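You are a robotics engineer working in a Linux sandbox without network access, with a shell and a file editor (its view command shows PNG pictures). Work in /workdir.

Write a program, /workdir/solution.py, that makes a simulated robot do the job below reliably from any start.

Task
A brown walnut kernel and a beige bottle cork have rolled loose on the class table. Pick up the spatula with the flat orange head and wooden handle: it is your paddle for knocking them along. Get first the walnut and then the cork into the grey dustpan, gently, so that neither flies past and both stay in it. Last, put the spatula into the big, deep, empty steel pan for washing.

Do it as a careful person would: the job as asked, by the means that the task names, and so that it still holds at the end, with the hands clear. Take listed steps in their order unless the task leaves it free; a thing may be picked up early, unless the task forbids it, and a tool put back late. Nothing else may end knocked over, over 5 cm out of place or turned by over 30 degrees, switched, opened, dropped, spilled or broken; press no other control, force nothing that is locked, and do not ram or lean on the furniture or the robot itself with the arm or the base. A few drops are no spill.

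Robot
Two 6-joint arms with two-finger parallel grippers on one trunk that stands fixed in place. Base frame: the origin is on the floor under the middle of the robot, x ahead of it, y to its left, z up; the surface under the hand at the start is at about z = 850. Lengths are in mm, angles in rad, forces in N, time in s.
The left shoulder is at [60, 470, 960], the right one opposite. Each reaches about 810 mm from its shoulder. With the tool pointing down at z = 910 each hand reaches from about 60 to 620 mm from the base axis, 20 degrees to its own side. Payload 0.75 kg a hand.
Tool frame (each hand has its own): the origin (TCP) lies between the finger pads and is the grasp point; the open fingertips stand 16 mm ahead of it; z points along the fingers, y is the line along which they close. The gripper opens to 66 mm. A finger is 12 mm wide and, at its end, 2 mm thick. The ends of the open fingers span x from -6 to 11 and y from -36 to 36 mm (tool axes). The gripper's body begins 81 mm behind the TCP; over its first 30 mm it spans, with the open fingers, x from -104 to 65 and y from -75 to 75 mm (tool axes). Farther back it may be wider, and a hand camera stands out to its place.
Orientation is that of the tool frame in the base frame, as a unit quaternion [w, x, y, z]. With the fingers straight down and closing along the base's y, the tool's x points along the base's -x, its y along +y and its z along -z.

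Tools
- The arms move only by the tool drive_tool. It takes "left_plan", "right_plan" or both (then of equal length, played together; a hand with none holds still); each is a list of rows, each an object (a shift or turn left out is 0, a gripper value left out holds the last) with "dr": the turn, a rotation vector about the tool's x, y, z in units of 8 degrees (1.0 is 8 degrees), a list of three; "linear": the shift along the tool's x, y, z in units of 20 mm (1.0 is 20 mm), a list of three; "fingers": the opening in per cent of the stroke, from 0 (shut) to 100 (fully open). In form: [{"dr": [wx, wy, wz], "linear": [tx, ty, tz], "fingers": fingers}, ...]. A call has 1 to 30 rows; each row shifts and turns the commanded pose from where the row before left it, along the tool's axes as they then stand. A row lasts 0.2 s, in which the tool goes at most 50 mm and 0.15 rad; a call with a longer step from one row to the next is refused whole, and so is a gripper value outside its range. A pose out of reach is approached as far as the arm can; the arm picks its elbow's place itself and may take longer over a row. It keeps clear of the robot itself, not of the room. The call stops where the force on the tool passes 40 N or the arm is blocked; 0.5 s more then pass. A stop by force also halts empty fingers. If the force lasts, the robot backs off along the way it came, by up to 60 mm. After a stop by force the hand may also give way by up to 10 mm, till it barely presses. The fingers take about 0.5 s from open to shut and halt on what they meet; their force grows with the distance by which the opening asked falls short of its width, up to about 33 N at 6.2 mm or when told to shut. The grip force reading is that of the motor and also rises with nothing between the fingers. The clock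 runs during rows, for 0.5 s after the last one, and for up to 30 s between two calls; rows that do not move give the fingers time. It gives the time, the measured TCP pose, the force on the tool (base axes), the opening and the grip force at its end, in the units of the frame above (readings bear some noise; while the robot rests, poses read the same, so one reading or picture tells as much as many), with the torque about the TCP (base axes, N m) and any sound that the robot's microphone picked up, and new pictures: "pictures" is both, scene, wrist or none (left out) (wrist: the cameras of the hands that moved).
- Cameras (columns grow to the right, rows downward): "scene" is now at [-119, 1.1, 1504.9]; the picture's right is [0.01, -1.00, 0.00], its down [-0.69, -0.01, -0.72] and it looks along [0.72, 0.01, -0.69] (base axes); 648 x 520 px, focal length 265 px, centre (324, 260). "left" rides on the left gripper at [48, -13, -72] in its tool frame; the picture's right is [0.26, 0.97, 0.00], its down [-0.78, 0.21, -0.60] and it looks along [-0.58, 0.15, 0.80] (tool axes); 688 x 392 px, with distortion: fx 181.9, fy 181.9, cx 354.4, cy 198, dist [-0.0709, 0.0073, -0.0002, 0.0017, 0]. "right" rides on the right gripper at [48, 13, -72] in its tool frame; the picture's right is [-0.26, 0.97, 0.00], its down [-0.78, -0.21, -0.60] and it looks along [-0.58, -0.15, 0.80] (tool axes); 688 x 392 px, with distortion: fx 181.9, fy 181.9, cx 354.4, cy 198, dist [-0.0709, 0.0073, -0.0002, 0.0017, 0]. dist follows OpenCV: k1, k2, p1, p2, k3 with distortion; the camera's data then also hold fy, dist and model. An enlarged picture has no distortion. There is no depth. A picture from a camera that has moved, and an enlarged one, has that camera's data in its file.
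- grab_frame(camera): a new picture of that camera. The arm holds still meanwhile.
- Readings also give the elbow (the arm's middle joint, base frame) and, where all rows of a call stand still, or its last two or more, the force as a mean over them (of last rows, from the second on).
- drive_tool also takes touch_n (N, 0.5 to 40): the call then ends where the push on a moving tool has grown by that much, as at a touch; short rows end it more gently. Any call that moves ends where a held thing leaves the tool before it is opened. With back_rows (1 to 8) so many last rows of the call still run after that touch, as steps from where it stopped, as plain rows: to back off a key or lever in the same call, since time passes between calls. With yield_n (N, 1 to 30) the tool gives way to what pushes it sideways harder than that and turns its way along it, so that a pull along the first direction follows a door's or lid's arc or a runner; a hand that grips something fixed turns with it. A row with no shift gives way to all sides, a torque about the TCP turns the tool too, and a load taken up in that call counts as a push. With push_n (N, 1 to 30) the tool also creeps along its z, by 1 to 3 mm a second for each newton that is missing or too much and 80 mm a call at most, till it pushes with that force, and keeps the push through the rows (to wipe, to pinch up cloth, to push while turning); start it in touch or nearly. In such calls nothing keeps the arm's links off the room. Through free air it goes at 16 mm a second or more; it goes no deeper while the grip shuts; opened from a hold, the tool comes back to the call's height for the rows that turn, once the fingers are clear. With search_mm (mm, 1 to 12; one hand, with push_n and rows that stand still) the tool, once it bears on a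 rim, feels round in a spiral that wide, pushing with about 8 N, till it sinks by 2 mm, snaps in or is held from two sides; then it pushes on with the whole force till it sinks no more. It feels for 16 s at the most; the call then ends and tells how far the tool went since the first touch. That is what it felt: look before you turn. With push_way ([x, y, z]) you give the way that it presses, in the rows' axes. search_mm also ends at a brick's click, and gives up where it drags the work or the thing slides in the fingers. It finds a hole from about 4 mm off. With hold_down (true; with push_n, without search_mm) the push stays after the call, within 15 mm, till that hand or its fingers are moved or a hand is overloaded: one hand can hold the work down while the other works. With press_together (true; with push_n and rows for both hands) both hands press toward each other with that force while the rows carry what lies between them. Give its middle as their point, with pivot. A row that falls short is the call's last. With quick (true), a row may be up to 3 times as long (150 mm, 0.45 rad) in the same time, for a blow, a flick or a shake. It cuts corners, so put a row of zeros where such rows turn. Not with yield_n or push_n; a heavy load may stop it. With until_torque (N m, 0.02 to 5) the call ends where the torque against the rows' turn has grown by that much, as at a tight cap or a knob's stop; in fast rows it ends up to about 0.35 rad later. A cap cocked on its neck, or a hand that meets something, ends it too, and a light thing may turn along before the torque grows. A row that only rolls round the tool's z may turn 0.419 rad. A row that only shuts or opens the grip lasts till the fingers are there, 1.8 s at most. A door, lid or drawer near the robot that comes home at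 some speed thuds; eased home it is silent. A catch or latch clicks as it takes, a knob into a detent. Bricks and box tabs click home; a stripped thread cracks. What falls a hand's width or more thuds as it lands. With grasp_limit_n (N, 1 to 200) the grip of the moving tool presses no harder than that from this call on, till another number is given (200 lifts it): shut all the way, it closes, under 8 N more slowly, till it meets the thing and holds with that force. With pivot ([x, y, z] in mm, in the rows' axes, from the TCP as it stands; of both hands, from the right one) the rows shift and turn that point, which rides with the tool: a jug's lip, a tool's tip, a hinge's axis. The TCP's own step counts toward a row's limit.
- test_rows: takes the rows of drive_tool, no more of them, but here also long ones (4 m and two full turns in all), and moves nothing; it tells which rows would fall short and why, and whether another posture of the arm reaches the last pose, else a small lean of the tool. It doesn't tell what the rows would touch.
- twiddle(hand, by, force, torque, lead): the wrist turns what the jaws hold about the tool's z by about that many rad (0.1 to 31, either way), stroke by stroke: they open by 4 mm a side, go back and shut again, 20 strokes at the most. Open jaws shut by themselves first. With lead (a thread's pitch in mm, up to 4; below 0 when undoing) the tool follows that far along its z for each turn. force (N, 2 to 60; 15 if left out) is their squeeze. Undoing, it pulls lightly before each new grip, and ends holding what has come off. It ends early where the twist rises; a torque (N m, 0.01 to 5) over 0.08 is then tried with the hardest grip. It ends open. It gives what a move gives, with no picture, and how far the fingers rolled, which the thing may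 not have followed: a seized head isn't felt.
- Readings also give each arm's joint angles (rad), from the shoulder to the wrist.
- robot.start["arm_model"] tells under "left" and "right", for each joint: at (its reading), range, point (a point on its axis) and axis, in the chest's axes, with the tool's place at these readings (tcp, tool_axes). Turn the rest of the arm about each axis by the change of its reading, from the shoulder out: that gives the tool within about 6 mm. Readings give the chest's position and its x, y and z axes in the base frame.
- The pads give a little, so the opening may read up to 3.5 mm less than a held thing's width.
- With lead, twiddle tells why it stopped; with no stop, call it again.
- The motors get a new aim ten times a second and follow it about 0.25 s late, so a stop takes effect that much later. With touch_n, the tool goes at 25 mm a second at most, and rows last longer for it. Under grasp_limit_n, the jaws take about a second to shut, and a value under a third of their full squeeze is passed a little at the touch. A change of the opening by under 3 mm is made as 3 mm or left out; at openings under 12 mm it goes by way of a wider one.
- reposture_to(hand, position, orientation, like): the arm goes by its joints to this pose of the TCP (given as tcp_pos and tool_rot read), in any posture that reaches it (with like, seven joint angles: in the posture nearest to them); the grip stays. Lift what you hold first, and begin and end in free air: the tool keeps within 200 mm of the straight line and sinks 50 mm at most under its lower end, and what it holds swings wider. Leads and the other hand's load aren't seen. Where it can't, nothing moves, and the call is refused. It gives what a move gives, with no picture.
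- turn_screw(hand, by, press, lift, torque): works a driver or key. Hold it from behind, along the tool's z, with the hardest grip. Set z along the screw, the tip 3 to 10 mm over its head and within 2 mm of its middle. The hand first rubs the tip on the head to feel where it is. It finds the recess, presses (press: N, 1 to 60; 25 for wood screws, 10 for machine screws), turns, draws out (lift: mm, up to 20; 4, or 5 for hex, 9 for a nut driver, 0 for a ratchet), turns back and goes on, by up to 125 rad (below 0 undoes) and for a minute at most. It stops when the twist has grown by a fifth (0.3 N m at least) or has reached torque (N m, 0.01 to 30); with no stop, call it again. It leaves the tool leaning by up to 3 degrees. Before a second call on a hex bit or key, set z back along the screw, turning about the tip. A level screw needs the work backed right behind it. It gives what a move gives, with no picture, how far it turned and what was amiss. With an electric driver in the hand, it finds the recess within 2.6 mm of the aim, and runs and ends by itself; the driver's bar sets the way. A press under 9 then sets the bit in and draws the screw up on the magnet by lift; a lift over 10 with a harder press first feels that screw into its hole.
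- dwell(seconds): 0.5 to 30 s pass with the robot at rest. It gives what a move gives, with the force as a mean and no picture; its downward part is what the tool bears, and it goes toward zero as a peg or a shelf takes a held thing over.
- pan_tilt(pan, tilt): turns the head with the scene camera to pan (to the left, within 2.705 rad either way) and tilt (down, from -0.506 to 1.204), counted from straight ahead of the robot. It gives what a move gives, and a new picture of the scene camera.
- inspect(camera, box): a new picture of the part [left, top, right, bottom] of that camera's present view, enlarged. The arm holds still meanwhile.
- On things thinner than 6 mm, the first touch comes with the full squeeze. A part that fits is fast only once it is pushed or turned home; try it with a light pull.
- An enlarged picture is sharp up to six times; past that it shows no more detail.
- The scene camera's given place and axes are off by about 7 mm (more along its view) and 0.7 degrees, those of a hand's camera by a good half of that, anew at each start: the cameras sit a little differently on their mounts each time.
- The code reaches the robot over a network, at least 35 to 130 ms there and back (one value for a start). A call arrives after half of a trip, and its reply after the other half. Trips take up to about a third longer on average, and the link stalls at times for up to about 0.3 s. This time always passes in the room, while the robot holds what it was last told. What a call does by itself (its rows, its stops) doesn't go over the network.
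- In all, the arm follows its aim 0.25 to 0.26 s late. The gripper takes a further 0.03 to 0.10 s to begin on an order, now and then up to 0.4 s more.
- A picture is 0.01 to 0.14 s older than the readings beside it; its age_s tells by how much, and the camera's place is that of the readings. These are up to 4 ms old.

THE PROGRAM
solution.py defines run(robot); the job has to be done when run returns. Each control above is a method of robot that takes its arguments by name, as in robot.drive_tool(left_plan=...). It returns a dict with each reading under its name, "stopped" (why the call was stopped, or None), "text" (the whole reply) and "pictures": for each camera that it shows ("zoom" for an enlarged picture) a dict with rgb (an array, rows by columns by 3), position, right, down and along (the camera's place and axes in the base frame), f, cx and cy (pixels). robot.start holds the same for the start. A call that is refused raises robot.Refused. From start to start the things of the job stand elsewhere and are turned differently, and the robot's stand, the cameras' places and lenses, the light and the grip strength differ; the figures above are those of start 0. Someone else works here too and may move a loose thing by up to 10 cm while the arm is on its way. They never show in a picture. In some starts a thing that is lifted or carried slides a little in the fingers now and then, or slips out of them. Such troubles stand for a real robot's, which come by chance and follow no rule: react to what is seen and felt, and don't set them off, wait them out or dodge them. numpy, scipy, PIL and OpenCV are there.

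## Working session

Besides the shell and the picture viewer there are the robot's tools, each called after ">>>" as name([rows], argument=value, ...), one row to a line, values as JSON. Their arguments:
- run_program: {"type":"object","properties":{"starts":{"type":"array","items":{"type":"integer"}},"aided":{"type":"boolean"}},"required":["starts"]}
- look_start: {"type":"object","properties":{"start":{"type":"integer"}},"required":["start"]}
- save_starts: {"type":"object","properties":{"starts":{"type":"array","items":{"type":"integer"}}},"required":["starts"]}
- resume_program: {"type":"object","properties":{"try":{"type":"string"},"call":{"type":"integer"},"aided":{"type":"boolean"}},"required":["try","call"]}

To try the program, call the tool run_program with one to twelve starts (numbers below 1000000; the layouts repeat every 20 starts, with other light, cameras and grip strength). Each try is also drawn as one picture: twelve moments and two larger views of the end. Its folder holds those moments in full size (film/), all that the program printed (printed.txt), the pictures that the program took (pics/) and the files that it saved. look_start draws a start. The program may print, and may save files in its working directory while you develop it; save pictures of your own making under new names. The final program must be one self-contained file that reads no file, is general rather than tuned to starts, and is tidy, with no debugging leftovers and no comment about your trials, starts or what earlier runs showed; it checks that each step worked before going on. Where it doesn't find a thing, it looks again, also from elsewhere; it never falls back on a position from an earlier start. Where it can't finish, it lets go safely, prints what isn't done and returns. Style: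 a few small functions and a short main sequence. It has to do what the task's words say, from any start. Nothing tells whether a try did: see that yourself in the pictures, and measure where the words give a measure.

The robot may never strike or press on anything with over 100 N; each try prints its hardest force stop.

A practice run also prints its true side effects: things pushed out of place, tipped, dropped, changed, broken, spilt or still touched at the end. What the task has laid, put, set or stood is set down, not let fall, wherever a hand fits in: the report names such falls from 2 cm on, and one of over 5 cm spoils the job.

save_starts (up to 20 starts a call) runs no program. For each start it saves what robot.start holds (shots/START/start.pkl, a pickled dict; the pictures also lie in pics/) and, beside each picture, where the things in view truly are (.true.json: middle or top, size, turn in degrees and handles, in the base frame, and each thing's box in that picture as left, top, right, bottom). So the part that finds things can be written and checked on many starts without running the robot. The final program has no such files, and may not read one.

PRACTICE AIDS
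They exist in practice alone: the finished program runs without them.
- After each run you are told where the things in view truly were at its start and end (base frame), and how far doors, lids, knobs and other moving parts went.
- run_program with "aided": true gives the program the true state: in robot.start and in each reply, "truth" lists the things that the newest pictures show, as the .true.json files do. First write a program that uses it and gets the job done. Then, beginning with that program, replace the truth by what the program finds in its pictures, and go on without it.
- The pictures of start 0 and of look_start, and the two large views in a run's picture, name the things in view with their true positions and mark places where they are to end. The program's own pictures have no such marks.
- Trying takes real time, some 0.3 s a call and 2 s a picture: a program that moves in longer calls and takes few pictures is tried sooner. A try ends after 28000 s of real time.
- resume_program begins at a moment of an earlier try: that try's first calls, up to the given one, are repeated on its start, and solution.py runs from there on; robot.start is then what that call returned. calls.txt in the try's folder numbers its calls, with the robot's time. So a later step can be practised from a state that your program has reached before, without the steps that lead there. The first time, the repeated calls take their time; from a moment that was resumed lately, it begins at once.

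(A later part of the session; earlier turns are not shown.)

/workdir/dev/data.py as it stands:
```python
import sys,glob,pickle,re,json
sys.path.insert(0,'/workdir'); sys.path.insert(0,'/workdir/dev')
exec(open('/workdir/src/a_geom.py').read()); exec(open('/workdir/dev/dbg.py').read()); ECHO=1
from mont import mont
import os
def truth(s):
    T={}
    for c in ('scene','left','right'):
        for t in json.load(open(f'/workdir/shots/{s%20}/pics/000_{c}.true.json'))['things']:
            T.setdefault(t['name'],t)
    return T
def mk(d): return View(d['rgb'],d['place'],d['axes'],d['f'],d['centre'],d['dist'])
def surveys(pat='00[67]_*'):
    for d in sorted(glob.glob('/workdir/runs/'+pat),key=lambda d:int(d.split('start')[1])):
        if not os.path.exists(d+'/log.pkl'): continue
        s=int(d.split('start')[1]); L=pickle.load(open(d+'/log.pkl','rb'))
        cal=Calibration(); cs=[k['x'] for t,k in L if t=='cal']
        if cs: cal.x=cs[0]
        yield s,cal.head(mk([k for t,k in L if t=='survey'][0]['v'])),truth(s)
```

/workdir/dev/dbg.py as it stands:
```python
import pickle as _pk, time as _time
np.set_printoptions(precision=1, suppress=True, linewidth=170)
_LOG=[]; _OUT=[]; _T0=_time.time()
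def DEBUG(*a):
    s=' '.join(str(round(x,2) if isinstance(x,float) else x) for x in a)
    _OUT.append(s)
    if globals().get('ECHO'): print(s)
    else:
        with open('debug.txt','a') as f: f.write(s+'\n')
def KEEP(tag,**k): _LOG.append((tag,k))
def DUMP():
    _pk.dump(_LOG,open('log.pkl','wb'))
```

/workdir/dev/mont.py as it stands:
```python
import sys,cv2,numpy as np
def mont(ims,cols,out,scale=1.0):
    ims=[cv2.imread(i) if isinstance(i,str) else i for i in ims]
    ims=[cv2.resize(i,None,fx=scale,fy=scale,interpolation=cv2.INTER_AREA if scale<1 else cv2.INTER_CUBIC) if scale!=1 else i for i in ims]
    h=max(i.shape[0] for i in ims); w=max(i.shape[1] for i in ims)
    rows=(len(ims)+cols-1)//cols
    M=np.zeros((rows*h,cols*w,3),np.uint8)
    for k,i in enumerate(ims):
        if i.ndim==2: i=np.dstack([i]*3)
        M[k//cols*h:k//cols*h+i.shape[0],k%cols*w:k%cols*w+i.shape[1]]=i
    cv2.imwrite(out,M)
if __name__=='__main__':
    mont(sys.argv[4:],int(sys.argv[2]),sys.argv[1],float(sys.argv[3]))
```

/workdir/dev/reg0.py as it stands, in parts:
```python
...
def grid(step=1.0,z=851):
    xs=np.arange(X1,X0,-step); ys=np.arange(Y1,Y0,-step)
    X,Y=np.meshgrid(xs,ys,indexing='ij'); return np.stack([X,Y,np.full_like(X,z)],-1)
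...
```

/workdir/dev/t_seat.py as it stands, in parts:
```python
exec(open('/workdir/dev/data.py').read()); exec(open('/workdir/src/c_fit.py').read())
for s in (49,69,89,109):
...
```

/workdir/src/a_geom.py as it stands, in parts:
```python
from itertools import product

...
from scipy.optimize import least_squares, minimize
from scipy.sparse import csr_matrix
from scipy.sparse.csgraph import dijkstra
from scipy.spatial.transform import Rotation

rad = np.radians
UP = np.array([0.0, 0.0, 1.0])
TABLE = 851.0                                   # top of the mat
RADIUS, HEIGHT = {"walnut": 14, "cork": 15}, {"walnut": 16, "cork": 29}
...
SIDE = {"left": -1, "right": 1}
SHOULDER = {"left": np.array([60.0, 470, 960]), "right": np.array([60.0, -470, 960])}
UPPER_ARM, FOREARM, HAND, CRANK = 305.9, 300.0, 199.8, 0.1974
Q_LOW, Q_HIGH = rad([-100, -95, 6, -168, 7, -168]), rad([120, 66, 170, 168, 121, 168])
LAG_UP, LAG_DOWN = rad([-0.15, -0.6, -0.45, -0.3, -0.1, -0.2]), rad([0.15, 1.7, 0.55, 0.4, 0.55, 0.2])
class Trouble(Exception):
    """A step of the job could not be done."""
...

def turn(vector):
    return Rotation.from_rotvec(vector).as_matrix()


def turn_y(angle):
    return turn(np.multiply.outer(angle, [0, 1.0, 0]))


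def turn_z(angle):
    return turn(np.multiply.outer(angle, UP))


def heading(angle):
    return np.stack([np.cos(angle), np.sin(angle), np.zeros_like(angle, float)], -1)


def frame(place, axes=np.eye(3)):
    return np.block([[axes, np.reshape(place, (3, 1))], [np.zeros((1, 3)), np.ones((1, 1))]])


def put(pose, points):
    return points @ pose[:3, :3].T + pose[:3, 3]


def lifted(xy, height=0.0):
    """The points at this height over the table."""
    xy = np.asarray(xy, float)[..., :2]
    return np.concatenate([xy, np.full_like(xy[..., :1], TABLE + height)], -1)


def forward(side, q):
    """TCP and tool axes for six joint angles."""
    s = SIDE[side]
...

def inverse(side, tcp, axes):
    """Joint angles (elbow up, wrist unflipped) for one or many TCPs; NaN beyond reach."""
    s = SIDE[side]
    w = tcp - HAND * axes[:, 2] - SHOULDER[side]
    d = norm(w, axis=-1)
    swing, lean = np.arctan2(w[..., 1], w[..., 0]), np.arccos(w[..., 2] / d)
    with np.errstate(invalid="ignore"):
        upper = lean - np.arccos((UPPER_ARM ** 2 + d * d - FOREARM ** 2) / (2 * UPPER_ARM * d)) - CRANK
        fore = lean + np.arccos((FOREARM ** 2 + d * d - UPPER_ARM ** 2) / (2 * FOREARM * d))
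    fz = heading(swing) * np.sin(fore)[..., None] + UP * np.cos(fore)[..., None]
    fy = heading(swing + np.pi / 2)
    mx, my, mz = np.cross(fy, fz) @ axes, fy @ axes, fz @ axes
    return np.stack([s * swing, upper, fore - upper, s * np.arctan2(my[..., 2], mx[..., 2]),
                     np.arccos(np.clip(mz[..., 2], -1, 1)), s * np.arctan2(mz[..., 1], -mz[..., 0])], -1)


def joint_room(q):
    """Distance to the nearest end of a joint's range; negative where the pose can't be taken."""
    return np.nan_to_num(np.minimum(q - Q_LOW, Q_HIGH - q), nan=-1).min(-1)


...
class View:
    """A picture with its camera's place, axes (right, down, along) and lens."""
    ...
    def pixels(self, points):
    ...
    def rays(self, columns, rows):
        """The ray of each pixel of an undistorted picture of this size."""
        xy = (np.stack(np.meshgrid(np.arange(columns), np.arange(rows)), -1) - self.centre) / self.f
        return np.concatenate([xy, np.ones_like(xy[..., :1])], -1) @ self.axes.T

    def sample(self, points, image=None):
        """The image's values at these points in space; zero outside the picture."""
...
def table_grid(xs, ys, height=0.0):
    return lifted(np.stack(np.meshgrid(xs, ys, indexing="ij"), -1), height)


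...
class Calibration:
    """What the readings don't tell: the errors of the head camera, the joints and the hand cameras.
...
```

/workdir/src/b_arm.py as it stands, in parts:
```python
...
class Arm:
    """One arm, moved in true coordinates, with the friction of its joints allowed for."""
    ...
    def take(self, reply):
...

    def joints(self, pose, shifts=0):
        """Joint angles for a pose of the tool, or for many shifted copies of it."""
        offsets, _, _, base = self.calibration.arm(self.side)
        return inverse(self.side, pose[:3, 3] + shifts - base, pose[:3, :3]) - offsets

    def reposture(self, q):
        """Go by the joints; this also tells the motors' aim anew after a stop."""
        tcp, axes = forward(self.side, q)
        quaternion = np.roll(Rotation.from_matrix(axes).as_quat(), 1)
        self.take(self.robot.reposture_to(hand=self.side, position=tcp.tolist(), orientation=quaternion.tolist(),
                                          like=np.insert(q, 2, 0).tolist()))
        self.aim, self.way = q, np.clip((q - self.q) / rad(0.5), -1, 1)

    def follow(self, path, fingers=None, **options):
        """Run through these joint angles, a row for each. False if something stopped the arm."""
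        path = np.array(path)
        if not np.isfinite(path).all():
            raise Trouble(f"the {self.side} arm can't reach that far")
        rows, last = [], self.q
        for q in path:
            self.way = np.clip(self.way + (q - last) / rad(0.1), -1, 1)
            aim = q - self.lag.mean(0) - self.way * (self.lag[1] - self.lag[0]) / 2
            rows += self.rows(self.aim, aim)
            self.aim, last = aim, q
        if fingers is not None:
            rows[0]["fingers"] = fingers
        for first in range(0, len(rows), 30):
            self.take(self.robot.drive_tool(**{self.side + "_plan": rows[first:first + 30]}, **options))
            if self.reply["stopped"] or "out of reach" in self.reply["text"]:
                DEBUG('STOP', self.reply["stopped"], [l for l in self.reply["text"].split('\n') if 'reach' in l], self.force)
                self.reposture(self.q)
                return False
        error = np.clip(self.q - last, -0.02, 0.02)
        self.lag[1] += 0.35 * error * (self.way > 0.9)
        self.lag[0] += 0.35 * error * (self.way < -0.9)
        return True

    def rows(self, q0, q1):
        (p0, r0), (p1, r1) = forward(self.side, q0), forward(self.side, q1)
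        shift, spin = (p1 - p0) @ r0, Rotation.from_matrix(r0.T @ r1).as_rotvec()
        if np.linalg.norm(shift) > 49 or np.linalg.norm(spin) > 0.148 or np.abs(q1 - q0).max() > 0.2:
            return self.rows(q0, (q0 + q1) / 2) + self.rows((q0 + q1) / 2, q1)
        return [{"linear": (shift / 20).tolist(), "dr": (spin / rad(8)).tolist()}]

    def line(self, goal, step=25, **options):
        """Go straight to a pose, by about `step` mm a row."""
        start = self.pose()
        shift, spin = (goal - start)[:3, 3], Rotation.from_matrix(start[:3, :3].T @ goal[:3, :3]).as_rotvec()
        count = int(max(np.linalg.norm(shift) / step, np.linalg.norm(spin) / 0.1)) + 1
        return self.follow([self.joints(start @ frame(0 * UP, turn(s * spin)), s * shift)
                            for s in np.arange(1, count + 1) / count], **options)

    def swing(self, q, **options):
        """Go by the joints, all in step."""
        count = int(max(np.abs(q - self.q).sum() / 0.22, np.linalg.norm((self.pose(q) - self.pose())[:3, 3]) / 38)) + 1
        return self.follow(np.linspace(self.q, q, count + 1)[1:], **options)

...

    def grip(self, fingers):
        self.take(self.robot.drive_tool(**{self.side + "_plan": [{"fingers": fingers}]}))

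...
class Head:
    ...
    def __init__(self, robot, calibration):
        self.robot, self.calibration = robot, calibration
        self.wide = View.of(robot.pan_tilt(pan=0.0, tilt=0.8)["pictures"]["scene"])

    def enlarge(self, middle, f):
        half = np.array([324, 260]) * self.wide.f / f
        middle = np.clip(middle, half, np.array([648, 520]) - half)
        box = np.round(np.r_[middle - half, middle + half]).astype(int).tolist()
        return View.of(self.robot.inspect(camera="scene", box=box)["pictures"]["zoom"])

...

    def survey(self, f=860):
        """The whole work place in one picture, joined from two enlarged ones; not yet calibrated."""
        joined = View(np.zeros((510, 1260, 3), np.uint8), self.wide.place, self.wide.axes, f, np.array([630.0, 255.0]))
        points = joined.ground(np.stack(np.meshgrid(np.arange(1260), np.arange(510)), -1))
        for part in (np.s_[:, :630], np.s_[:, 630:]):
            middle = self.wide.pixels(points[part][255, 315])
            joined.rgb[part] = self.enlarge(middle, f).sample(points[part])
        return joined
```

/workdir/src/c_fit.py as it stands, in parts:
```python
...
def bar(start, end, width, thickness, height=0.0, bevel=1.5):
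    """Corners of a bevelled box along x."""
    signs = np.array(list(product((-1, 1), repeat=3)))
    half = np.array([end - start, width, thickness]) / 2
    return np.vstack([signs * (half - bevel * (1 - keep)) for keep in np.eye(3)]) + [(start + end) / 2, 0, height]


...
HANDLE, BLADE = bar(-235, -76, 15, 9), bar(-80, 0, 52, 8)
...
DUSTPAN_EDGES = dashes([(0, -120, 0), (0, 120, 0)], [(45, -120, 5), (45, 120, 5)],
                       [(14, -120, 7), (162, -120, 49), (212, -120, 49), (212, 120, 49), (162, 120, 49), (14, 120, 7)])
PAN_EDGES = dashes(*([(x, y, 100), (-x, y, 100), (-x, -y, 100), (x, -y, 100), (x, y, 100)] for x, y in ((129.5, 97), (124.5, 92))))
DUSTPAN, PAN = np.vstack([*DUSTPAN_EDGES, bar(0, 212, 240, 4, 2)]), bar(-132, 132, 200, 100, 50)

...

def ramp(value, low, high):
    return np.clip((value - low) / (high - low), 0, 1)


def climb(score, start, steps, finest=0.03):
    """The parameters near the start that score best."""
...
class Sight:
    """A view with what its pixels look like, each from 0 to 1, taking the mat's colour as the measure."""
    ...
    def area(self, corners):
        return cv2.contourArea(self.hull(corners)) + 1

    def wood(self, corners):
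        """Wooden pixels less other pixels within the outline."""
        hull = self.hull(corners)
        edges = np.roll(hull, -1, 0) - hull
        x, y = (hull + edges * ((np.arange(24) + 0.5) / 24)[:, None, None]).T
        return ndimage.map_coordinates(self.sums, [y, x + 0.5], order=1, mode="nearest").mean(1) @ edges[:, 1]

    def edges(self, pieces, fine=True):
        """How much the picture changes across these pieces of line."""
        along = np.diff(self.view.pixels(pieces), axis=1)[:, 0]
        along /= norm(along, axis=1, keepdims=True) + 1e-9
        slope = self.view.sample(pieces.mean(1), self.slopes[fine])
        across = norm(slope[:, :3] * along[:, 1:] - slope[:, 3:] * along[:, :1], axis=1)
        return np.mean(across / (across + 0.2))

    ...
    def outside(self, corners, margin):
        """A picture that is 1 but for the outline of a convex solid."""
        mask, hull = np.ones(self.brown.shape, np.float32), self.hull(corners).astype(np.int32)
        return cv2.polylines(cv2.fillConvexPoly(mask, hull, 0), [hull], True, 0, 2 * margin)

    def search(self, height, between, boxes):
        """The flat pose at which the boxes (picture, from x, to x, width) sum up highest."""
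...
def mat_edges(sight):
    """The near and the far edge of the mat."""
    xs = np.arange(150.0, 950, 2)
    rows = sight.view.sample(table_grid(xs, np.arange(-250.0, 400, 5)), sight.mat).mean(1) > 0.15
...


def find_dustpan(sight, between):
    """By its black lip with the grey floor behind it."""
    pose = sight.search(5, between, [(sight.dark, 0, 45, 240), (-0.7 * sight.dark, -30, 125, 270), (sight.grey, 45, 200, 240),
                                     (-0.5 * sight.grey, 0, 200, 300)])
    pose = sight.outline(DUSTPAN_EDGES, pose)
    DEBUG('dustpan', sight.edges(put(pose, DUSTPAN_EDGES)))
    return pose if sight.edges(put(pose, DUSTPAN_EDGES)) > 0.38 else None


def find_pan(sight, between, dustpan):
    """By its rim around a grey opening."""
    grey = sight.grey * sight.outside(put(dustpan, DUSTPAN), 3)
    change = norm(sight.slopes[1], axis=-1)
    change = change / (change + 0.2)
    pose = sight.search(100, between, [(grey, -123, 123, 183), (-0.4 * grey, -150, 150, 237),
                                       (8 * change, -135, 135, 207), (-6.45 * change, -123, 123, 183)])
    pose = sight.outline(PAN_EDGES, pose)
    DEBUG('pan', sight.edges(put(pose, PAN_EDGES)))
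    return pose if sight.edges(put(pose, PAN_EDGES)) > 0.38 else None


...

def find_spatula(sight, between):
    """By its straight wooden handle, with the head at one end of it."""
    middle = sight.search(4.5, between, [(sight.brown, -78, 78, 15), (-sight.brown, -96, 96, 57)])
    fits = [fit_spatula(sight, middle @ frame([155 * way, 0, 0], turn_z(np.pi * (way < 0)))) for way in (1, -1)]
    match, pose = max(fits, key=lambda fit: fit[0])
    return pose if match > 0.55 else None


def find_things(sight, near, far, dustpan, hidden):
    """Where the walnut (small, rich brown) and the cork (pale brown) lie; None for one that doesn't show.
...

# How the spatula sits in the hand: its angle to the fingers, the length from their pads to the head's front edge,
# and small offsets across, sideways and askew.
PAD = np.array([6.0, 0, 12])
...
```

View /workdir/v/a.png

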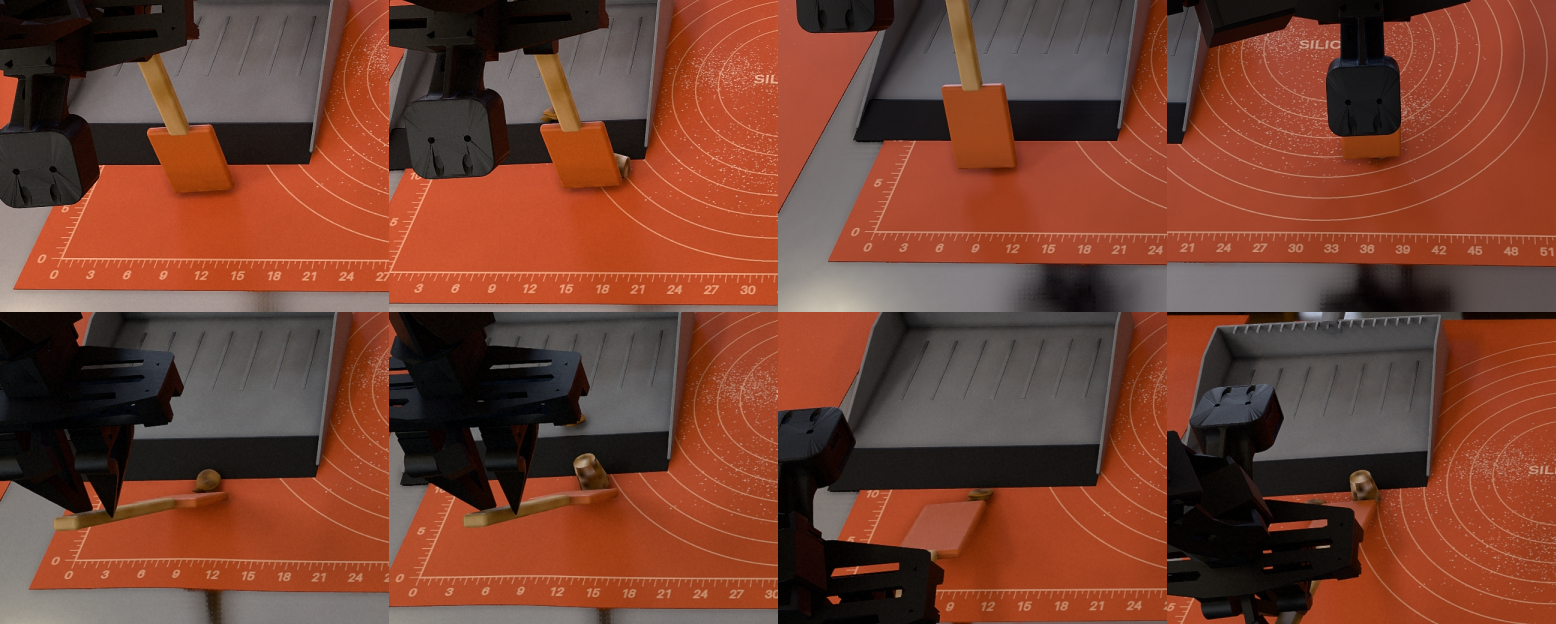

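```bash
cd /workdir && python3 - <<'E'
s=open('/workdir/src/a_geom.py').read()
s=s.replace('''from scipy.sparse import csr_matrix
from scipy.sparse.csgraph import dijkstra
''','')
s=s.replace('''def frame(place, axes=np.eye(3)):
    return np.block([[axes, np.reshape(place, (3, 1))], [np.zeros((1, 3)), np.ones((1, 1))]])


def put(pose, points):
    return points @ pose[:3, :3].T + pose[:3, 3]
''','''def frame(place, axes=np.eye(3)):
    """A pose as a 4 x 4 matrix, or many."""
    pose = np.zeros(np.broadcast_shapes(np.shape(place)[:-1], axes.shape[:-2]) + (4, 4))
    pose[..., :3, :3], pose[..., :3, 3], pose[..., 3, 3] = axes, place, 1
    return pose


def put(pose, points):
    """Points given in a pose's frame, in the outer frame."""
    place = pose[:3, 3] if pose.ndim == 2 else pose[..., None, :3, 3]
    return points @ np.swapaxes(pose[..., :3, :3], -1, -2) + place


def raised(pose, height):
    return frame(height * UP) @ pose
''')
s=s.replace('''def inverse(side, tcp, axes):
    """Joint angles (elbow up, wrist unflipped) for one or many TCPs; NaN beyond reach."""
    s = SIDE[side]
    w = tcp - HAND * axes[:, 2] - SHOULDER[side]''','''def inverse(side, tcp, axes):
    """Joint angles (elbow up, wrist unflipped) for one or many poses; NaN beyond reach."""
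    s = SIDE[side]
    w = tcp - HAND * axes[..., 2] - SHOULDER[side]''')
s=s.replace("mx, my, mz = np.cross(fy, fz) @ axes, fy @ axes, fz @ axes","mx, my, mz = ((v[..., None] * axes).sum(-2) for v in (np.cross(fy, fz), fy, fz))")
s=s.replace("rad([-100, -95, 6, -168, 7, -168])","rad([-100, -95, 25, -168, 12, -168])")
open('/workdir/src/a_geom.py','w').write(s)

s=open('/workdir/src/b_arm.py').read()
s=s.replace('''    def joints(self, pose, shifts=0):
        """Joint angles for a pose of the tool, or for many shifted copies of it."""
        offsets, _, _, base = self.calibration.arm(self.side)
        return inverse(self.side, pose[:3, 3] + shifts - base, pose[:3, :3]) - offsets
''','''    def joints(self, pose):
        offsets, _, _, base = self.calibration.arm(self.side)
        return inverse(self.side, pose[..., :3, 3] - base, pose[..., :3, :3]) - offsets

    def ease(self, pose):
        """From 0 where the arm can't take a pose to 1 where its joints have plenty of room."""
        return ramp(joint_room(self.joints(pose)), rad(2), rad(14))
''')
s=s.replace('''        return self.follow([self.joints(start @ frame(0 * UP, turn(s * spin)), s * shift)
                            for s in np.arange(1, count + 1) / count], **options)''','''        s = np.arange(1, count + 1)[:, None] / count
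        self.follow(self.joints(frame(start[:3, 3] + s * shift, start[:3, :3] @ turn(s * spin))), **options)''')
a=s.index('    def follow('); b=s.index('    def rows(')
s=s[:a]+'''    def follow(self, path, fingers=None):
        """Run through these joint angles, a row for each."""
        if not np.isfinite(path).all():
            raise Trouble(f"the {self.side} arm can't reach that far")
        rows, last = [], self.q
        for q in path:
            self.way = np.clip(self.way + (q - last) / rad(0.1), -1, 1)
            aim = q - self.lag.mean(0) - self.way * (self.lag[1] - self.lag[0]) / 2
            rows += self.rows(self.aim, aim)
            self.aim, last = aim, q
        if fingers is not None:
            rows[0]["fingers"] = fingers
        for first in range(0, len(rows), 30):
            self.take(self.robot.drive_tool(**{self.side + "_plan": rows[first:first + 30]}))
            if self.reply["stopped"] or "out of reach" in self.reply["text"]:
                DEBUG('STOP', self.reply["text"])
                self.reposture(self.q)
                raise Trouble(f"the {self.side} arm was stopped")
        error = np.clip(self.q - last, -0.02, 0.02)
        DEBUG_ERR(self, last)
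        self.lag[1] += 0.35 * error * (self.way > 0.9)
        self.lag[0] += 0.35 * error * (self.way < -0.9)

'''+s[b:]
a=s.index('    def swing('); b=s.index('    def grip(')
s=s[:a]+'''    def path(self, *postures):
        """Joint angles from the present ones through these postures, all joints in step."""
        path = [self.q]
        for q in postures:
            count = int(max(np.abs(q - path[-1]).sum() / 0.22, norm((self.pose(q) - self.pose(path[-1]))[:3, 3]) / 38)) + 1
            path += list(np.linspace(path[-1], q, count + 1)[1:])
        return np.array(path[1:])

    def settle(self, goal, point=np.zeros(3), within=(3, 3, 1.0)):
        """Correct the pose till this point of the tool is close enough to its place."""
        for _ in range(5):
            if np.any(np.abs(put(self.pose(), point) - put(goal, point)) > within):
                self.line(goal)

'''+s[b:]
a=s.index('    def survey(')
s=s[:a]+'''    def survey(self, f=800):
        """The whole work place in one picture, joined from two enlarged ones; not yet calibrated."""
        joined = View(None, self.wide.place, self.wide.axes, f, np.array([630.0, 255.0]))
        points = joined.place + joined.rays(1260, 510)
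        left, right = (self.enlarge(self.wide.pixels(points[255, column]), f).sample(points) for column in (315, 945))
        gain = left[:, 625:635].mean((0, 1)) / right[:, 625:635].mean((0, 1))
        joined.rgb = np.hstack([left[:, :630], np.clip(right[:, 630:] * gain, 0, 255).astype(np.uint8)])
        return joined
'''
s=s.replace("tilt=0.8)","tilt=0.85)").replace("np.linalg.norm","norm")
open('/workdir/src/b_arm.py','w').write(s)

s=open('/workdir/src/c_fit.py').read()
s=s.replace('''def ramp(value, low, high):
    return np.clip((value - low) / (high - low), 0, 1)


''','')
a=s.index('# How the spatula sits')
s=s[:a]+'''def straightened(view):
    """The middle of a hand camera's view, without distortion."""
    straight = View(None, view.place, view.axes, 260, np.array([200.0, 330]))
    straight.rgb = view.sample(view.place + straight.rays(400, 480))
    return straight


def find_seat(view, seat):
    """How the spatula sits in the fingers, from a hand camera's view in the tool frame, and how well that matches."""
    sight = Sight(straightened(view))
    parts = (1, bar(-235, -170, 15, 9)), (3, bar(-170, -76, 15, 9)), (30, bar(-110, -76, 8, 9, bevel=0))

    def moved(x):
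        return frame(PAD, turn_y(-x[0])) @ frame(-PAD) @ seat @ frame(x[1:4], turn_z(x[4]))

    def score(x):
        doubt = x / [1, 1.0, 0.3, 0.3, 0.017]
        return sum(weight * sight.wood(put(moved(x), part)) for weight, part in parts) - doubt @ doubt

    starts = sorted(np.outer(rad(np.arange(-40, 41, 2)), [1, 0, 0, 0, 0]), key=score)[-2:]
    seat = moved(max((climb(score, x, [0.04, 3, 1, 1, 0.02]) for x in starts), key=score))
    handle = put(seat, parts[1][1])
    return seat, sight.wood(handle) / sight.area(handle)


class Scene:
    """Where everything stands in an overview. `held` is the spatula's pose if a hand has it."""

    def __init__(self, view, held):
        sight = Sight(view)
        self.near, self.far = mat_edges(sight)
        self.dustpan = find_dustpan(sight, (self.near - 60, self.far))
        self.pan = find_pan(sight, (self.near, self.far), self.dustpan)
        self.spatula = find_spatula(sight, (self.near - 50, self.far - 60), self.pan) if held is None else None
        spatula = self.spatula if held is None else held
        self.hidden = [put(self.pan, PAN)] + ([] if spatula is None else [put(spatula, HANDLE), put(spatula, BLADE)])
        self.things = find_things(sight, self.near, self.far, self.dustpan, self.hidden)

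    def swept(self, name):
        """Whether this thing lies well inside the dustpan."""
        if self.things[name] is None:
            return False
        x, y, _ = put(inv(self.dustpan), self.things[name])
        return 72 < x < 212 and abs(y) < 120

    def obstacles(self):
        """Upright boxes (pose, from corner, to corner, rounding), by name."""
        base, d = frame(TABLE * UP), self.dustpan
        boxes = {name: [(frame(place), (0, 0, 0), (0, 0, HEIGHT[name] - RADIUS[name]), RADIUS[name])]
                 for name, place in self.things.items() if place is not None}
        boxes["walls"] = [(d, (x, y, 0), (212, y, top), 2) for y in (-120, 120) for x, top in ((0, 22), (70, 48))]
        boxes["walls"].append((d, (212, -120, 0), (212, 120, 48), 2))
        boxes["floor"], boxes["grip"] = [(d, (0, -120, 0), (212, 120, 7), 0)], [(d, (212, 0, 0), (330, 0, 52), 13)]
        boxes["pan"] = [(self.pan, (-130, -97, 0), (130, 97, 100), 0)]
        boxes["room"] = [(base, (self.far + 45, -2000, 0), (2000, 2000, 140), 0), (base, (0, -150, 0), (130, 150, 800), 0),
                         (base, (0, -600, 0), (110, 600, 200), 0), (base, (0, -2000, 0), (2000, -620, 80), 0)]
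        return boxes

    def clearance(self, points, *but):
        """How far these points are from the nearest obstacle, but for the named ones."""
        least = np.inf
        for pose, low, high, rounding in sum((boxes for name, boxes in self.obstacles().items() if name not in but), []):
            local = put(inv(pose), points)
            least = np.minimum(least, norm(local - np.clip(local, low, high), axis=-1) - rounding)
        return least
'''
s=s.replace('''    return pose if sight.edges(put(pose, DUSTPAN_EDGES)) > 0.38 else None''','''    if sight.edges(put(pose, DUSTPAN_EDGES)) < 0.38:
        raise Trouble("the dustpan wasn't found")
    return pose''')
s=s.replace('''    return pose if sight.edges(put(pose, PAN_EDGES)) > 0.38 else None''','''    if sight.edges(put(pose, PAN_EDGES)) < 0.28:
        raise Trouble("the steel pan wasn't found")
    return pose''')
s=s.replace('''def find_spatula(sight, between):
    """By its straight wooden handle, with the head at one end of it."""
    middle = sight.search(4.5, between, [(sight.brown, -78, 78, 15), (-sight.brown, -96, 96, 57)])''','''def find_spatula(sight, between, pan):
    """By its straight wooden handle, with the head at one end of it; None if it doesn't lie on the table."""
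    brown = sight.brown * sight.outside(put(pan, PAN), 1)
    middle = sight.search(4.5, between, [(brown, -78, 78, 15), (-brown, -96, 96, 57)])''')
s=s.replace('''DUSTPAN, PAN = np.vstack''','''PAD = np.array([6.0, 0, 12])                    # where the fingers pinch, in the tool frame
DUSTPAN, PAN = np.vstack''')
open('/workdir/src/c_fit.py','w').write(s)
s=open('/workdir/src/a_geom.py').read()
s=s.replace('''def turn(vector):''','''def ramp(value, low, high):
    return np.clip((value - low) / (high - low), 0, 1)


def turn(vector):''')
open('/workdir/src/a_geom.py','w').write(s)
E
cat > src/d_plan.py <<'E'


# ---------------------------------------------------------------- planning grasps

HOVER = 50.0
BODY = np.array([(x, y, -81.0) for x in np.linspace(-104, 65, 7) for y in np.linspace(-75, 75, 6)]
                + [(x, y, -200.0) for x in (-45, 45) for y in (-45, 45)])
GRIPPER = np.vstack([BODY, [(x, y * (24 + 45 * s), 16 - 97 * s) for x in (-6, 11) for y in (-1, 1) for s in (0, 0.2, 0.45, 0.7)]])
SPATULA = np.array([(x, 0.0, 0.0) for x in range(-235, -80, 25)] + [(x, y, 0) for x in (-80, -40, 0) for y in (-26, 0, 26)])
ABOUT = frame(0 * UP, turn_z(np.pi))


def grasp(x, degrees, height, backward=False):
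    """The tool's pose on a level bar along x: pinching at x, fingertips at this height, sloping down toward +x or -x."""
    angle = rad(degrees)
    pad = [x, 0, height + 4 * np.sin(angle) + 5 * np.cos(angle)]
    return frame(pad, turn_z(np.pi * backward) @ turn_y(np.pi / 2 + angle)) @ frame(-PAD)


def choices(places, angles, height, ways=(False,)):
    """Grasps, and how welcome each is: the first place and the first angle most."""
    options = list(product(enumerate(places), enumerate(angles), ways))
    return (np.array([grasp(x, angle, height, way) for (_, x), (_, angle), way in options]),
            np.array([0.9 ** (i + j) for (i, _), (j, _), _ in options]))


TO_SWEEP = choices([-190], [62, 54, 46], -3)
TO_WASH = choices([-190], [90], -3)
TO_CARRY = choices([-110, -140, -175], [90, 75, 60, 45], -3, (False, True))
TO_SLIDE = choices([280, 255, 305], [90, 75, 60, 45], 38, (False, True))


def freedom(arm, scene, tool, *but):
    """From 0 to 1: how well the arm can come down on these poses of the tool, clear of everything."""
    clear = np.minimum(scene.clearance(put(tool, GRIPPER), *but).min(-1), put(tool, BODY)[..., 2].min(-1) - TABLE)
    return np.minimum(np.minimum(arm.ease(tool), arm.ease(raised(tool, HOVER))), ramp(clear, 1, 18))


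def best_grasp(arm, scene, poses, options, *but):
    """The grasp that suits a thing best at all of these poses, and its worth."""
    grasps, welcome = options
    worth = welcome * np.min([freedom(arm, scene, pose @ grasps, *but) for pose in poses], 0)
    return grasps[worth.argmax()], worth.max()


def resting_places(scene, taker, options):
    """Free places on the mat at which this arm could well take up the spatula, and their worth."""
    middles = table_grid(np.arange(scene.near + 40, 600, 35), np.arange(-210.0, 250, 35), 4.5).reshape(-1, 1, 3)
    places = (frame(middles, turn_z(rad(np.arange(0, 360, 15)))) @ frame([117.5, 0, 0])).reshape(-1, 4, 4)
    outline = put(places, SPATULA)
    worth = ramp(scene.clearance(outline).min(-1), 10, 45) * ramp(outline[..., 0].min(-1) - scene.near, -15, 15)
    places, worth = places[worth > 0], worth[worth > 0]
    worth *= np.max([welcome * freedom(taker, scene, places @ g) for g, welcome in zip(*options)], 0)
    return places[worth > 0.4 * worth.max()], worth[worth > 0.4 * worth.max()]


def plan_relay(scene, carriers, taker, options):
    """Who lays the spatula where, so that the taker can get it: (arm, grasp, place).

    `carriers` lists (arm, grasp, worth) for the ways in which it is or can be held now.
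    """
    places, worth = resting_places(scene, taker, options)
    plans = []
    for arm, tool, welcome in carriers:
        total = welcome * worth * freedom(arm, scene, places @ tool)
        total /= 1 + norm(arm.joints(places @ tool) - arm.q, axis=1).clip(0, 9) / 40
        plans += [(np.nanmax(total), arm, tool, places[np.nanargmax(total)])] if np.any(total > 0) else []
    if not plans:
        raise Trouble("there is no way to pass the spatula to the other hand")
    DEBUG('relay', max(plans, key=lambda plan: plan[0])[0])
    return max(plans, key=lambda plan: plan[0])[1:]


def place_in_pan(arm, scene, seat):
    """The spatula's pose lying aslant in the pan that the arm reaches best."""
    places = scene.pan @ frame(7 * UP, turn_z(rad([31, -31, 149, -149]))) @ frame([113, 0, 0])
    ease = np.minimum(arm.ease(places @ inv(seat)), arm.ease(raised(places @ inv(seat), 120)))
    DEBUG('pan ease', ease)
    if ease.max() == 0:
        raise Trouble("the steel pan is out of reach")
    return places[ease.argmax()]


# ---------------------------------------------------------------- planning pushes

NEVER = 3000.0
STEPS = [step for step in product(range(-2, 3), repeat=2) if np.gcd(*step) == 1]
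RUN_UP = 13.0                                   # the blade comes down this far behind a thing


def shifted(array, by):
    return np.roll(array, -np.round(by).astype(int), (0, 1))


def plan_push(arm, seat, scene, name):
    """The cheapest series of straight pushes that gets a thing into the dustpan, searched on a 10 mm grid.

    Gives its cost and its first push: the spatula's pose as it comes down, the direction and the stroke.
    """
    axes, radius = scene.dustpan[:3, :3], RADIUS[name]
    thing = put(inv(scene.dustpan), scene.things[name])
    home = 40 + np.round(thing[:2] / 20).astype(int).clip(-30, 30)
    local = table_grid(*(thing[k] + 2.5 * (np.arange(320) - 4 * home[k]) for k in (0, 1)), -TABLE)
    fine = put(scene.dustpan, local)
    fixed, higher = (scene.clearance(fine + h * UP, "floor", *scene.things) for h in (8, 45))
    loose = scene.clearance(fine + 8 * UP, "floor", name)
    cells, (x, y) = fine[::4, ::4], np.moveaxis(local[::4, ::4, :2], -1, 0)
    on_lip = (x > -radius - 8) & (x < 80) & (np.abs(y) < 125)
    rough = 1 + 8 * ramp(fixed[::4, ::4] - radius, 12, -2) + 5 * ramp(loose[::4, ::4] - radius, 8, -8)
    rough += 8 * ramp(cells[..., 0] - scene.near, 25, -5) + NEVER * (cells[..., 0] < scene.near - 35)
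    rough[:2] = rough[:, :2] = NEVER
    pushes = []
    for step in STEPS:
        way, stride = np.array(step) / norm(step), 10 * norm(step)
        across, direction = np.array([-way[1], way[0]]), axes[:, :2] @ way
        going = rough + on_lip * (1 - way[0]) * (12 + 12 * (x > 0))

        def room(field, behind, aside):
            return np.min([shifted(field, ((aside + w) * across - behind * way) / 2.5)[::4, ::4] for w in np.linspace(-26, 26, 5)], 0) - 4

        options, costs = [], []
        for aside, slant in product((0, -10, 10, -19, 19), (0, 15, -10, 30)):
            back = radius + 4 + RUN_UP
            landing = np.minimum(room(loose, back, aside), room(higher, back + 37 * np.tan(rad(slant)), aside))
            passing = room(fixed, radius + 4, aside)
            for facing in (1, -1):
                blade = turn_z(np.arctan2(*facing * direction[1::-1])) @ turn_y(rad(90 - facing * slant))
                if aside == 0:
                    reach = arm.ease(frame(cells[::2, ::2] - (radius + 4) * direction + 35 * UP, blade) @ inv(seat))
                    options.append((blade, np.kron(reach, np.ones((2, 2)))))
                ease = options[len(costs) % 8][1]
                start = 70 + 2.5 * abs(aside) + 3 * abs(slant) + 300 * ramp(landing, 14, 1) ** 2
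                start += NEVER * ((landing < 1) | (shifted(ease, -1.5 * way) == 0))
                moving = going + 2 * (1 - ease) + 8 * ramp(passing, 12, 0) ** 2 + NEVER * ((passing < 0) | (ease == 0))
                lengths = np.arange(1, int(200 / stride) + 1)
                run = np.cumsum([shifted(moving, k * np.array(step)) for k in lengths], 0) * stride
                costs.append((start + run + ((lengths * stride) ** 2 / 300)[:, None, None], blade, aside))
        for k, least, best in zip(lengths, np.min([c[0] for c in costs], 0), np.argmin([c[0][:, home[0], home[1]] for c in costs], 0)):
            _, blade, aside = costs[best]
            place = cells[tuple(home)] - back * direction + aside * axes[:, :2] @ across
            pushes.append((least, k * np.array(step), (frame(place, blade), direction, RUN_UP + k * stride)))
    goal = np.where((x > 100) & (x < 170) & (np.abs(y) < 100), 0, NEVER)
    onward = goal
    for _ in range(7):
        totals = [cost + shifted(onward, by) for cost, by, _ in pushes]
        value = np.min(totals, 0).clip(0, NEVER)
        onward = np.minimum(goal, np.where(on_lip, NEVER, ndimage.uniform_filter(value, 3)))
    return value[tuple(home)], pushes[np.argmin([total[tuple(home)] for total in totals])][2]


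def floor_under(scene, points):
    """The height that the blade must keep at these points to pass over the dustpan's lip and floor."""
    x, y, _ = put(inv(scene.dustpan), points).T
    return np.max(np.interp(x, [-25, -4, 38, 58, 80, 212], [0, 1.5, 7.5, 7.5, 4.5, 4.5], 0, 0) * (np.abs(y) < 125))


def plan_shift(arm, scene):
    """Where along its length the dustpan had best stand for sweeping."""
    trial, plans = copy(scene), []
    for shift in range(0, 280, 40):
        trial.dustpan = scene.dustpan @ frame([shift, 0, 0])
        if shift == 0 or best_grasp(arm, scene, [scene.dustpan, trial.dustpan], TO_SLIDE, "grip", "walls", "floor")[1] > 0.1:
            costs = [plan_push(arm, inv(TO_SWEEP[0][1]), trial, name)[0] for name in scene.things if not scene.swept(name)]
            DEBUG('shift', shift, np.round(costs))
            plans.append((sum(costs) + 400 * (shift > 0) + shift, trial.dustpan))
    return min(plans, key=lambda plan: plan[0])[1]
E
sed -i 's/^from itertools import product/from copy import copy\nfrom itertools import product/' src/a_geom.py
cat >> dev/dbg.py <<'E'
def DEBUG_ERR(arm,last): pass
E
cat > dev/lib.py <<'E'
exec(open('/workdir/dev/data.py').read())
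for f in ('b_arm','c_fit','d_plan'): exec(compile(open(f'/workdir/src/{f}.py').read(),f'/workdir/src/{f}.py','exec'))
import time
def yaw(P): return np.degrees(np.arctan2(P[1,0],P[0,0]))
def wrap(a,p=360): return (a+p/2)%p-p/2
def fake_arm(side):
    a=Arm.__new__(Arm); a.side=side; a.calibration=Calibration(); a.q=rad([20,10,80,0,90,70]); return a
def true_scene(s):
    T=truth(s); sc=Scene.__new__(Scene); m=T['baking mat']['centre'] if 'baking mat' in T else [650,0]
    sc.near,sc.far=m[0]-250,m[0]+250
    t=T['dustpan']; sc.dustpan=frame(lifted(np.array(t['centre'])+171.5*heading(rad(t['yaw']))),turn_z(rad(t['yaw']+180)))
    t=T['deep steel pan']; sc.pan=frame(lifted(t['centre']),turn_z(rad(t['yaw'])))
    t=T['dough spatula']; sc.spatula=frame(lifted(np.array(t['centre'])+117.5*heading(rad(t['yaw'])),4.5),turn_z(rad(t['yaw'])))
    sc.things={'walnut':lifted(T['walnut kernel']['centre']),'cork':lifted(T['bottle cork']['centre'])}
    return sc
E
cat > dev/t_grasp.py <<'E'
exec(open('/workdir/dev/lib.py').read())
L,R=fake_arm('left'),fake_arm('right')
np.set_printoptions(precision=2)
def desc(g): p=put(g,PAD); return 'x%d el%d %s'%(p[0],round(np.degrees(np.arcsin(-g[2,2]))),'back' if g[1,1]<0 else '')
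for s in range(20):
    sc=true_scene(s); t0=time.time(); print('---',s)
    g,w=best_grasp(L,sc,[sc.spatula],TO_SWEEP); print('direct',desc(g),round(w,2))
    if w<0.3:
        car=[(a,t,ww) for a in (L,R) for t,ww in zip(TO_CARRY[0],TO_CARRY[1]*freedom(a,sc,sc.spatula@TO_CARRY[0])) if ww>0]
        a,t,p=plan_relay(sc,car,L,TO_SWEEP); print(len(car),a.side,desc(t),put(p,np.array([-117.5,0,0])),yaw(p),time.time()-t0)
    sc.things={k:put(sc.dustpan,np.array([110,y,0])) for k,y in (('walnut',-30),('cork',30))}
    a,t,p=plan_relay(sc,[(L,TO_SWEEP[0][1],1)],R,TO_WASH); print('to right',put(p,np.array([-117.5,0,0])),round(yaw(p)))
    try: place_in_pan(R,sc,inv(TO_WASH[0][0]))
    except Trouble as e: print(e)
E
python3 dev/t_grasp.py | tr '\n' ' ' | sed 's/---/\n/g'
```

```text
 0 direct x-190 el62  1.0 relay 0.97 to right [480.  -70.  855.5] -15 pan ease [1. 1. 1. 0.] 
 1 direct x-190 el62  0.0 relay 0.93 29 left x-110 el90  [290.  245.  855.5] 89.99999999999999 0.20991778373718262 relay 0.97 to right [430.    0.  855.5] 0 pan ease [1.   0.09 1.   1.  ] 
 2 direct x-190 el62  0.0 relay 0.98 27 right x-110 el90  [395.  -70.  855.5] -15.000000000000002 0.4035780429840088 relay 0.97 to right [465.  -35.  855.5] -15 pan ease [1. 0. 1. 0.] 
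 3 direct x-190 el62  1.0 relay 0.97 to right [445.  -35.  855.5] -15 pan ease [0. 0. 1. 1.] 
 4 direct x-190 el62  1.0 relay 0.97 to right [480.  -35.  855.5] 0 pan ease [0.   0.95 0.   0.34] 
 5 direct x-190 el62  1.0 relay 0.97 to right [495.  -70.  855.5] -15 pan ease [0.   0.   0.75 0.78] 
 6 direct x-190 el62  1.0 relay 0.97 to right [430.    0.  855.5] 0 pan ease [0. 0. 1. 0.] 
 7 direct x-190 el62  1.0 relay 0.97 to right [445.  -35.  855.5] -15 pan ease [0. 1. 0. 1.] 
 8 direct x-190 el62  0.0 relay 0.2 7 right x-110 el45 back [475.   35.  855.5] -105.00000000000001 0.10064196586608887 relay 0.91 to right [ 440.  -140.   855.5] -90 pan ease [0.   0.   0.   0.72] 
 9 direct x-190 el62  1.0 relay 0.97 to right [465.  -35.  855.5] -15 pan ease [1.   0.35 1.   1.  ] 
 10 direct x-190 el62  1.0 relay 0.97 to right [480.  -70.  855.5] -15 pan ease [1. 0. 1. 0.] 
 11 direct x-190 el62  0.0 relay 0.98 22 right x-110 el90  [ 445.  -140.   855.5] -59.999999999999986 0.21496057510375977 relay 0.97 to right [480.  -70.  855.5] -15 pan ease [1. 0. 1. 1.] 
 12 direct x-190 el62  1.0 relay 0.97 to right [480.  -70.  855.5] -15 pan ease [0.79 0.   0.   0.  ] 
 13 direct x-190 el62  0.0 relay 0.98 29 right x-110 el90  [ 395.  -105.   855.5] -30.00000000000003 0.2545795440673828 relay 0.97 to right [465.  -35.  855.5] -15 pan ease [0.15 1.   1.   1.  ] 
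 14 direct x-190 el62  0.0 relay 0.98 19 right x-110 el90  [445.  -70.  855.5] -30.00000000000003 0.21515130996704102 relay 0.97 to right [480.  -70.  855.5] -15 pan ease [0. 1. 1. 1.] 
 15 direct x-190 el62  0.0 relay 0.94 13 right x-110 el90 back [ 425.  -140.   855.5] -75.00000000000003 0.11769914627075195 relay 0.97 to right [495.  -70.  855.5] -15 pan ease [0.  0.8 0.  0. ] 
 16 direct x-190 el62  1.0 relay 0.97 to right [465.  -35.  855.5] -15 pan ease [1. 1. 1. 1.] 
 17 direct x-190 el62  1.0 relay 0.97 to right [480.  -70.  855.5] -15 pan ease [0.   0.08 1.   1.  ] 
 18 direct x-190 el62  0.0 relay 0.97 30 right x-110 el90  [ 325.  -175.   855.5] -59.999999999999986 0.16035795211791992 relay 0.97 to right [430.    0.  855.5] 0 pan ease [0. 0. 1. 0.] 
 19 direct x-190 el62  0.0 relay 0.41 17 right x-110 el75  [ 510.  -105.   855.5] -30.00000000000003 0.052648305892944336 relay 0.7 to right [ 440.  -140.   855.5] -90 pan ease [1. 0. 1. 0.] 
```

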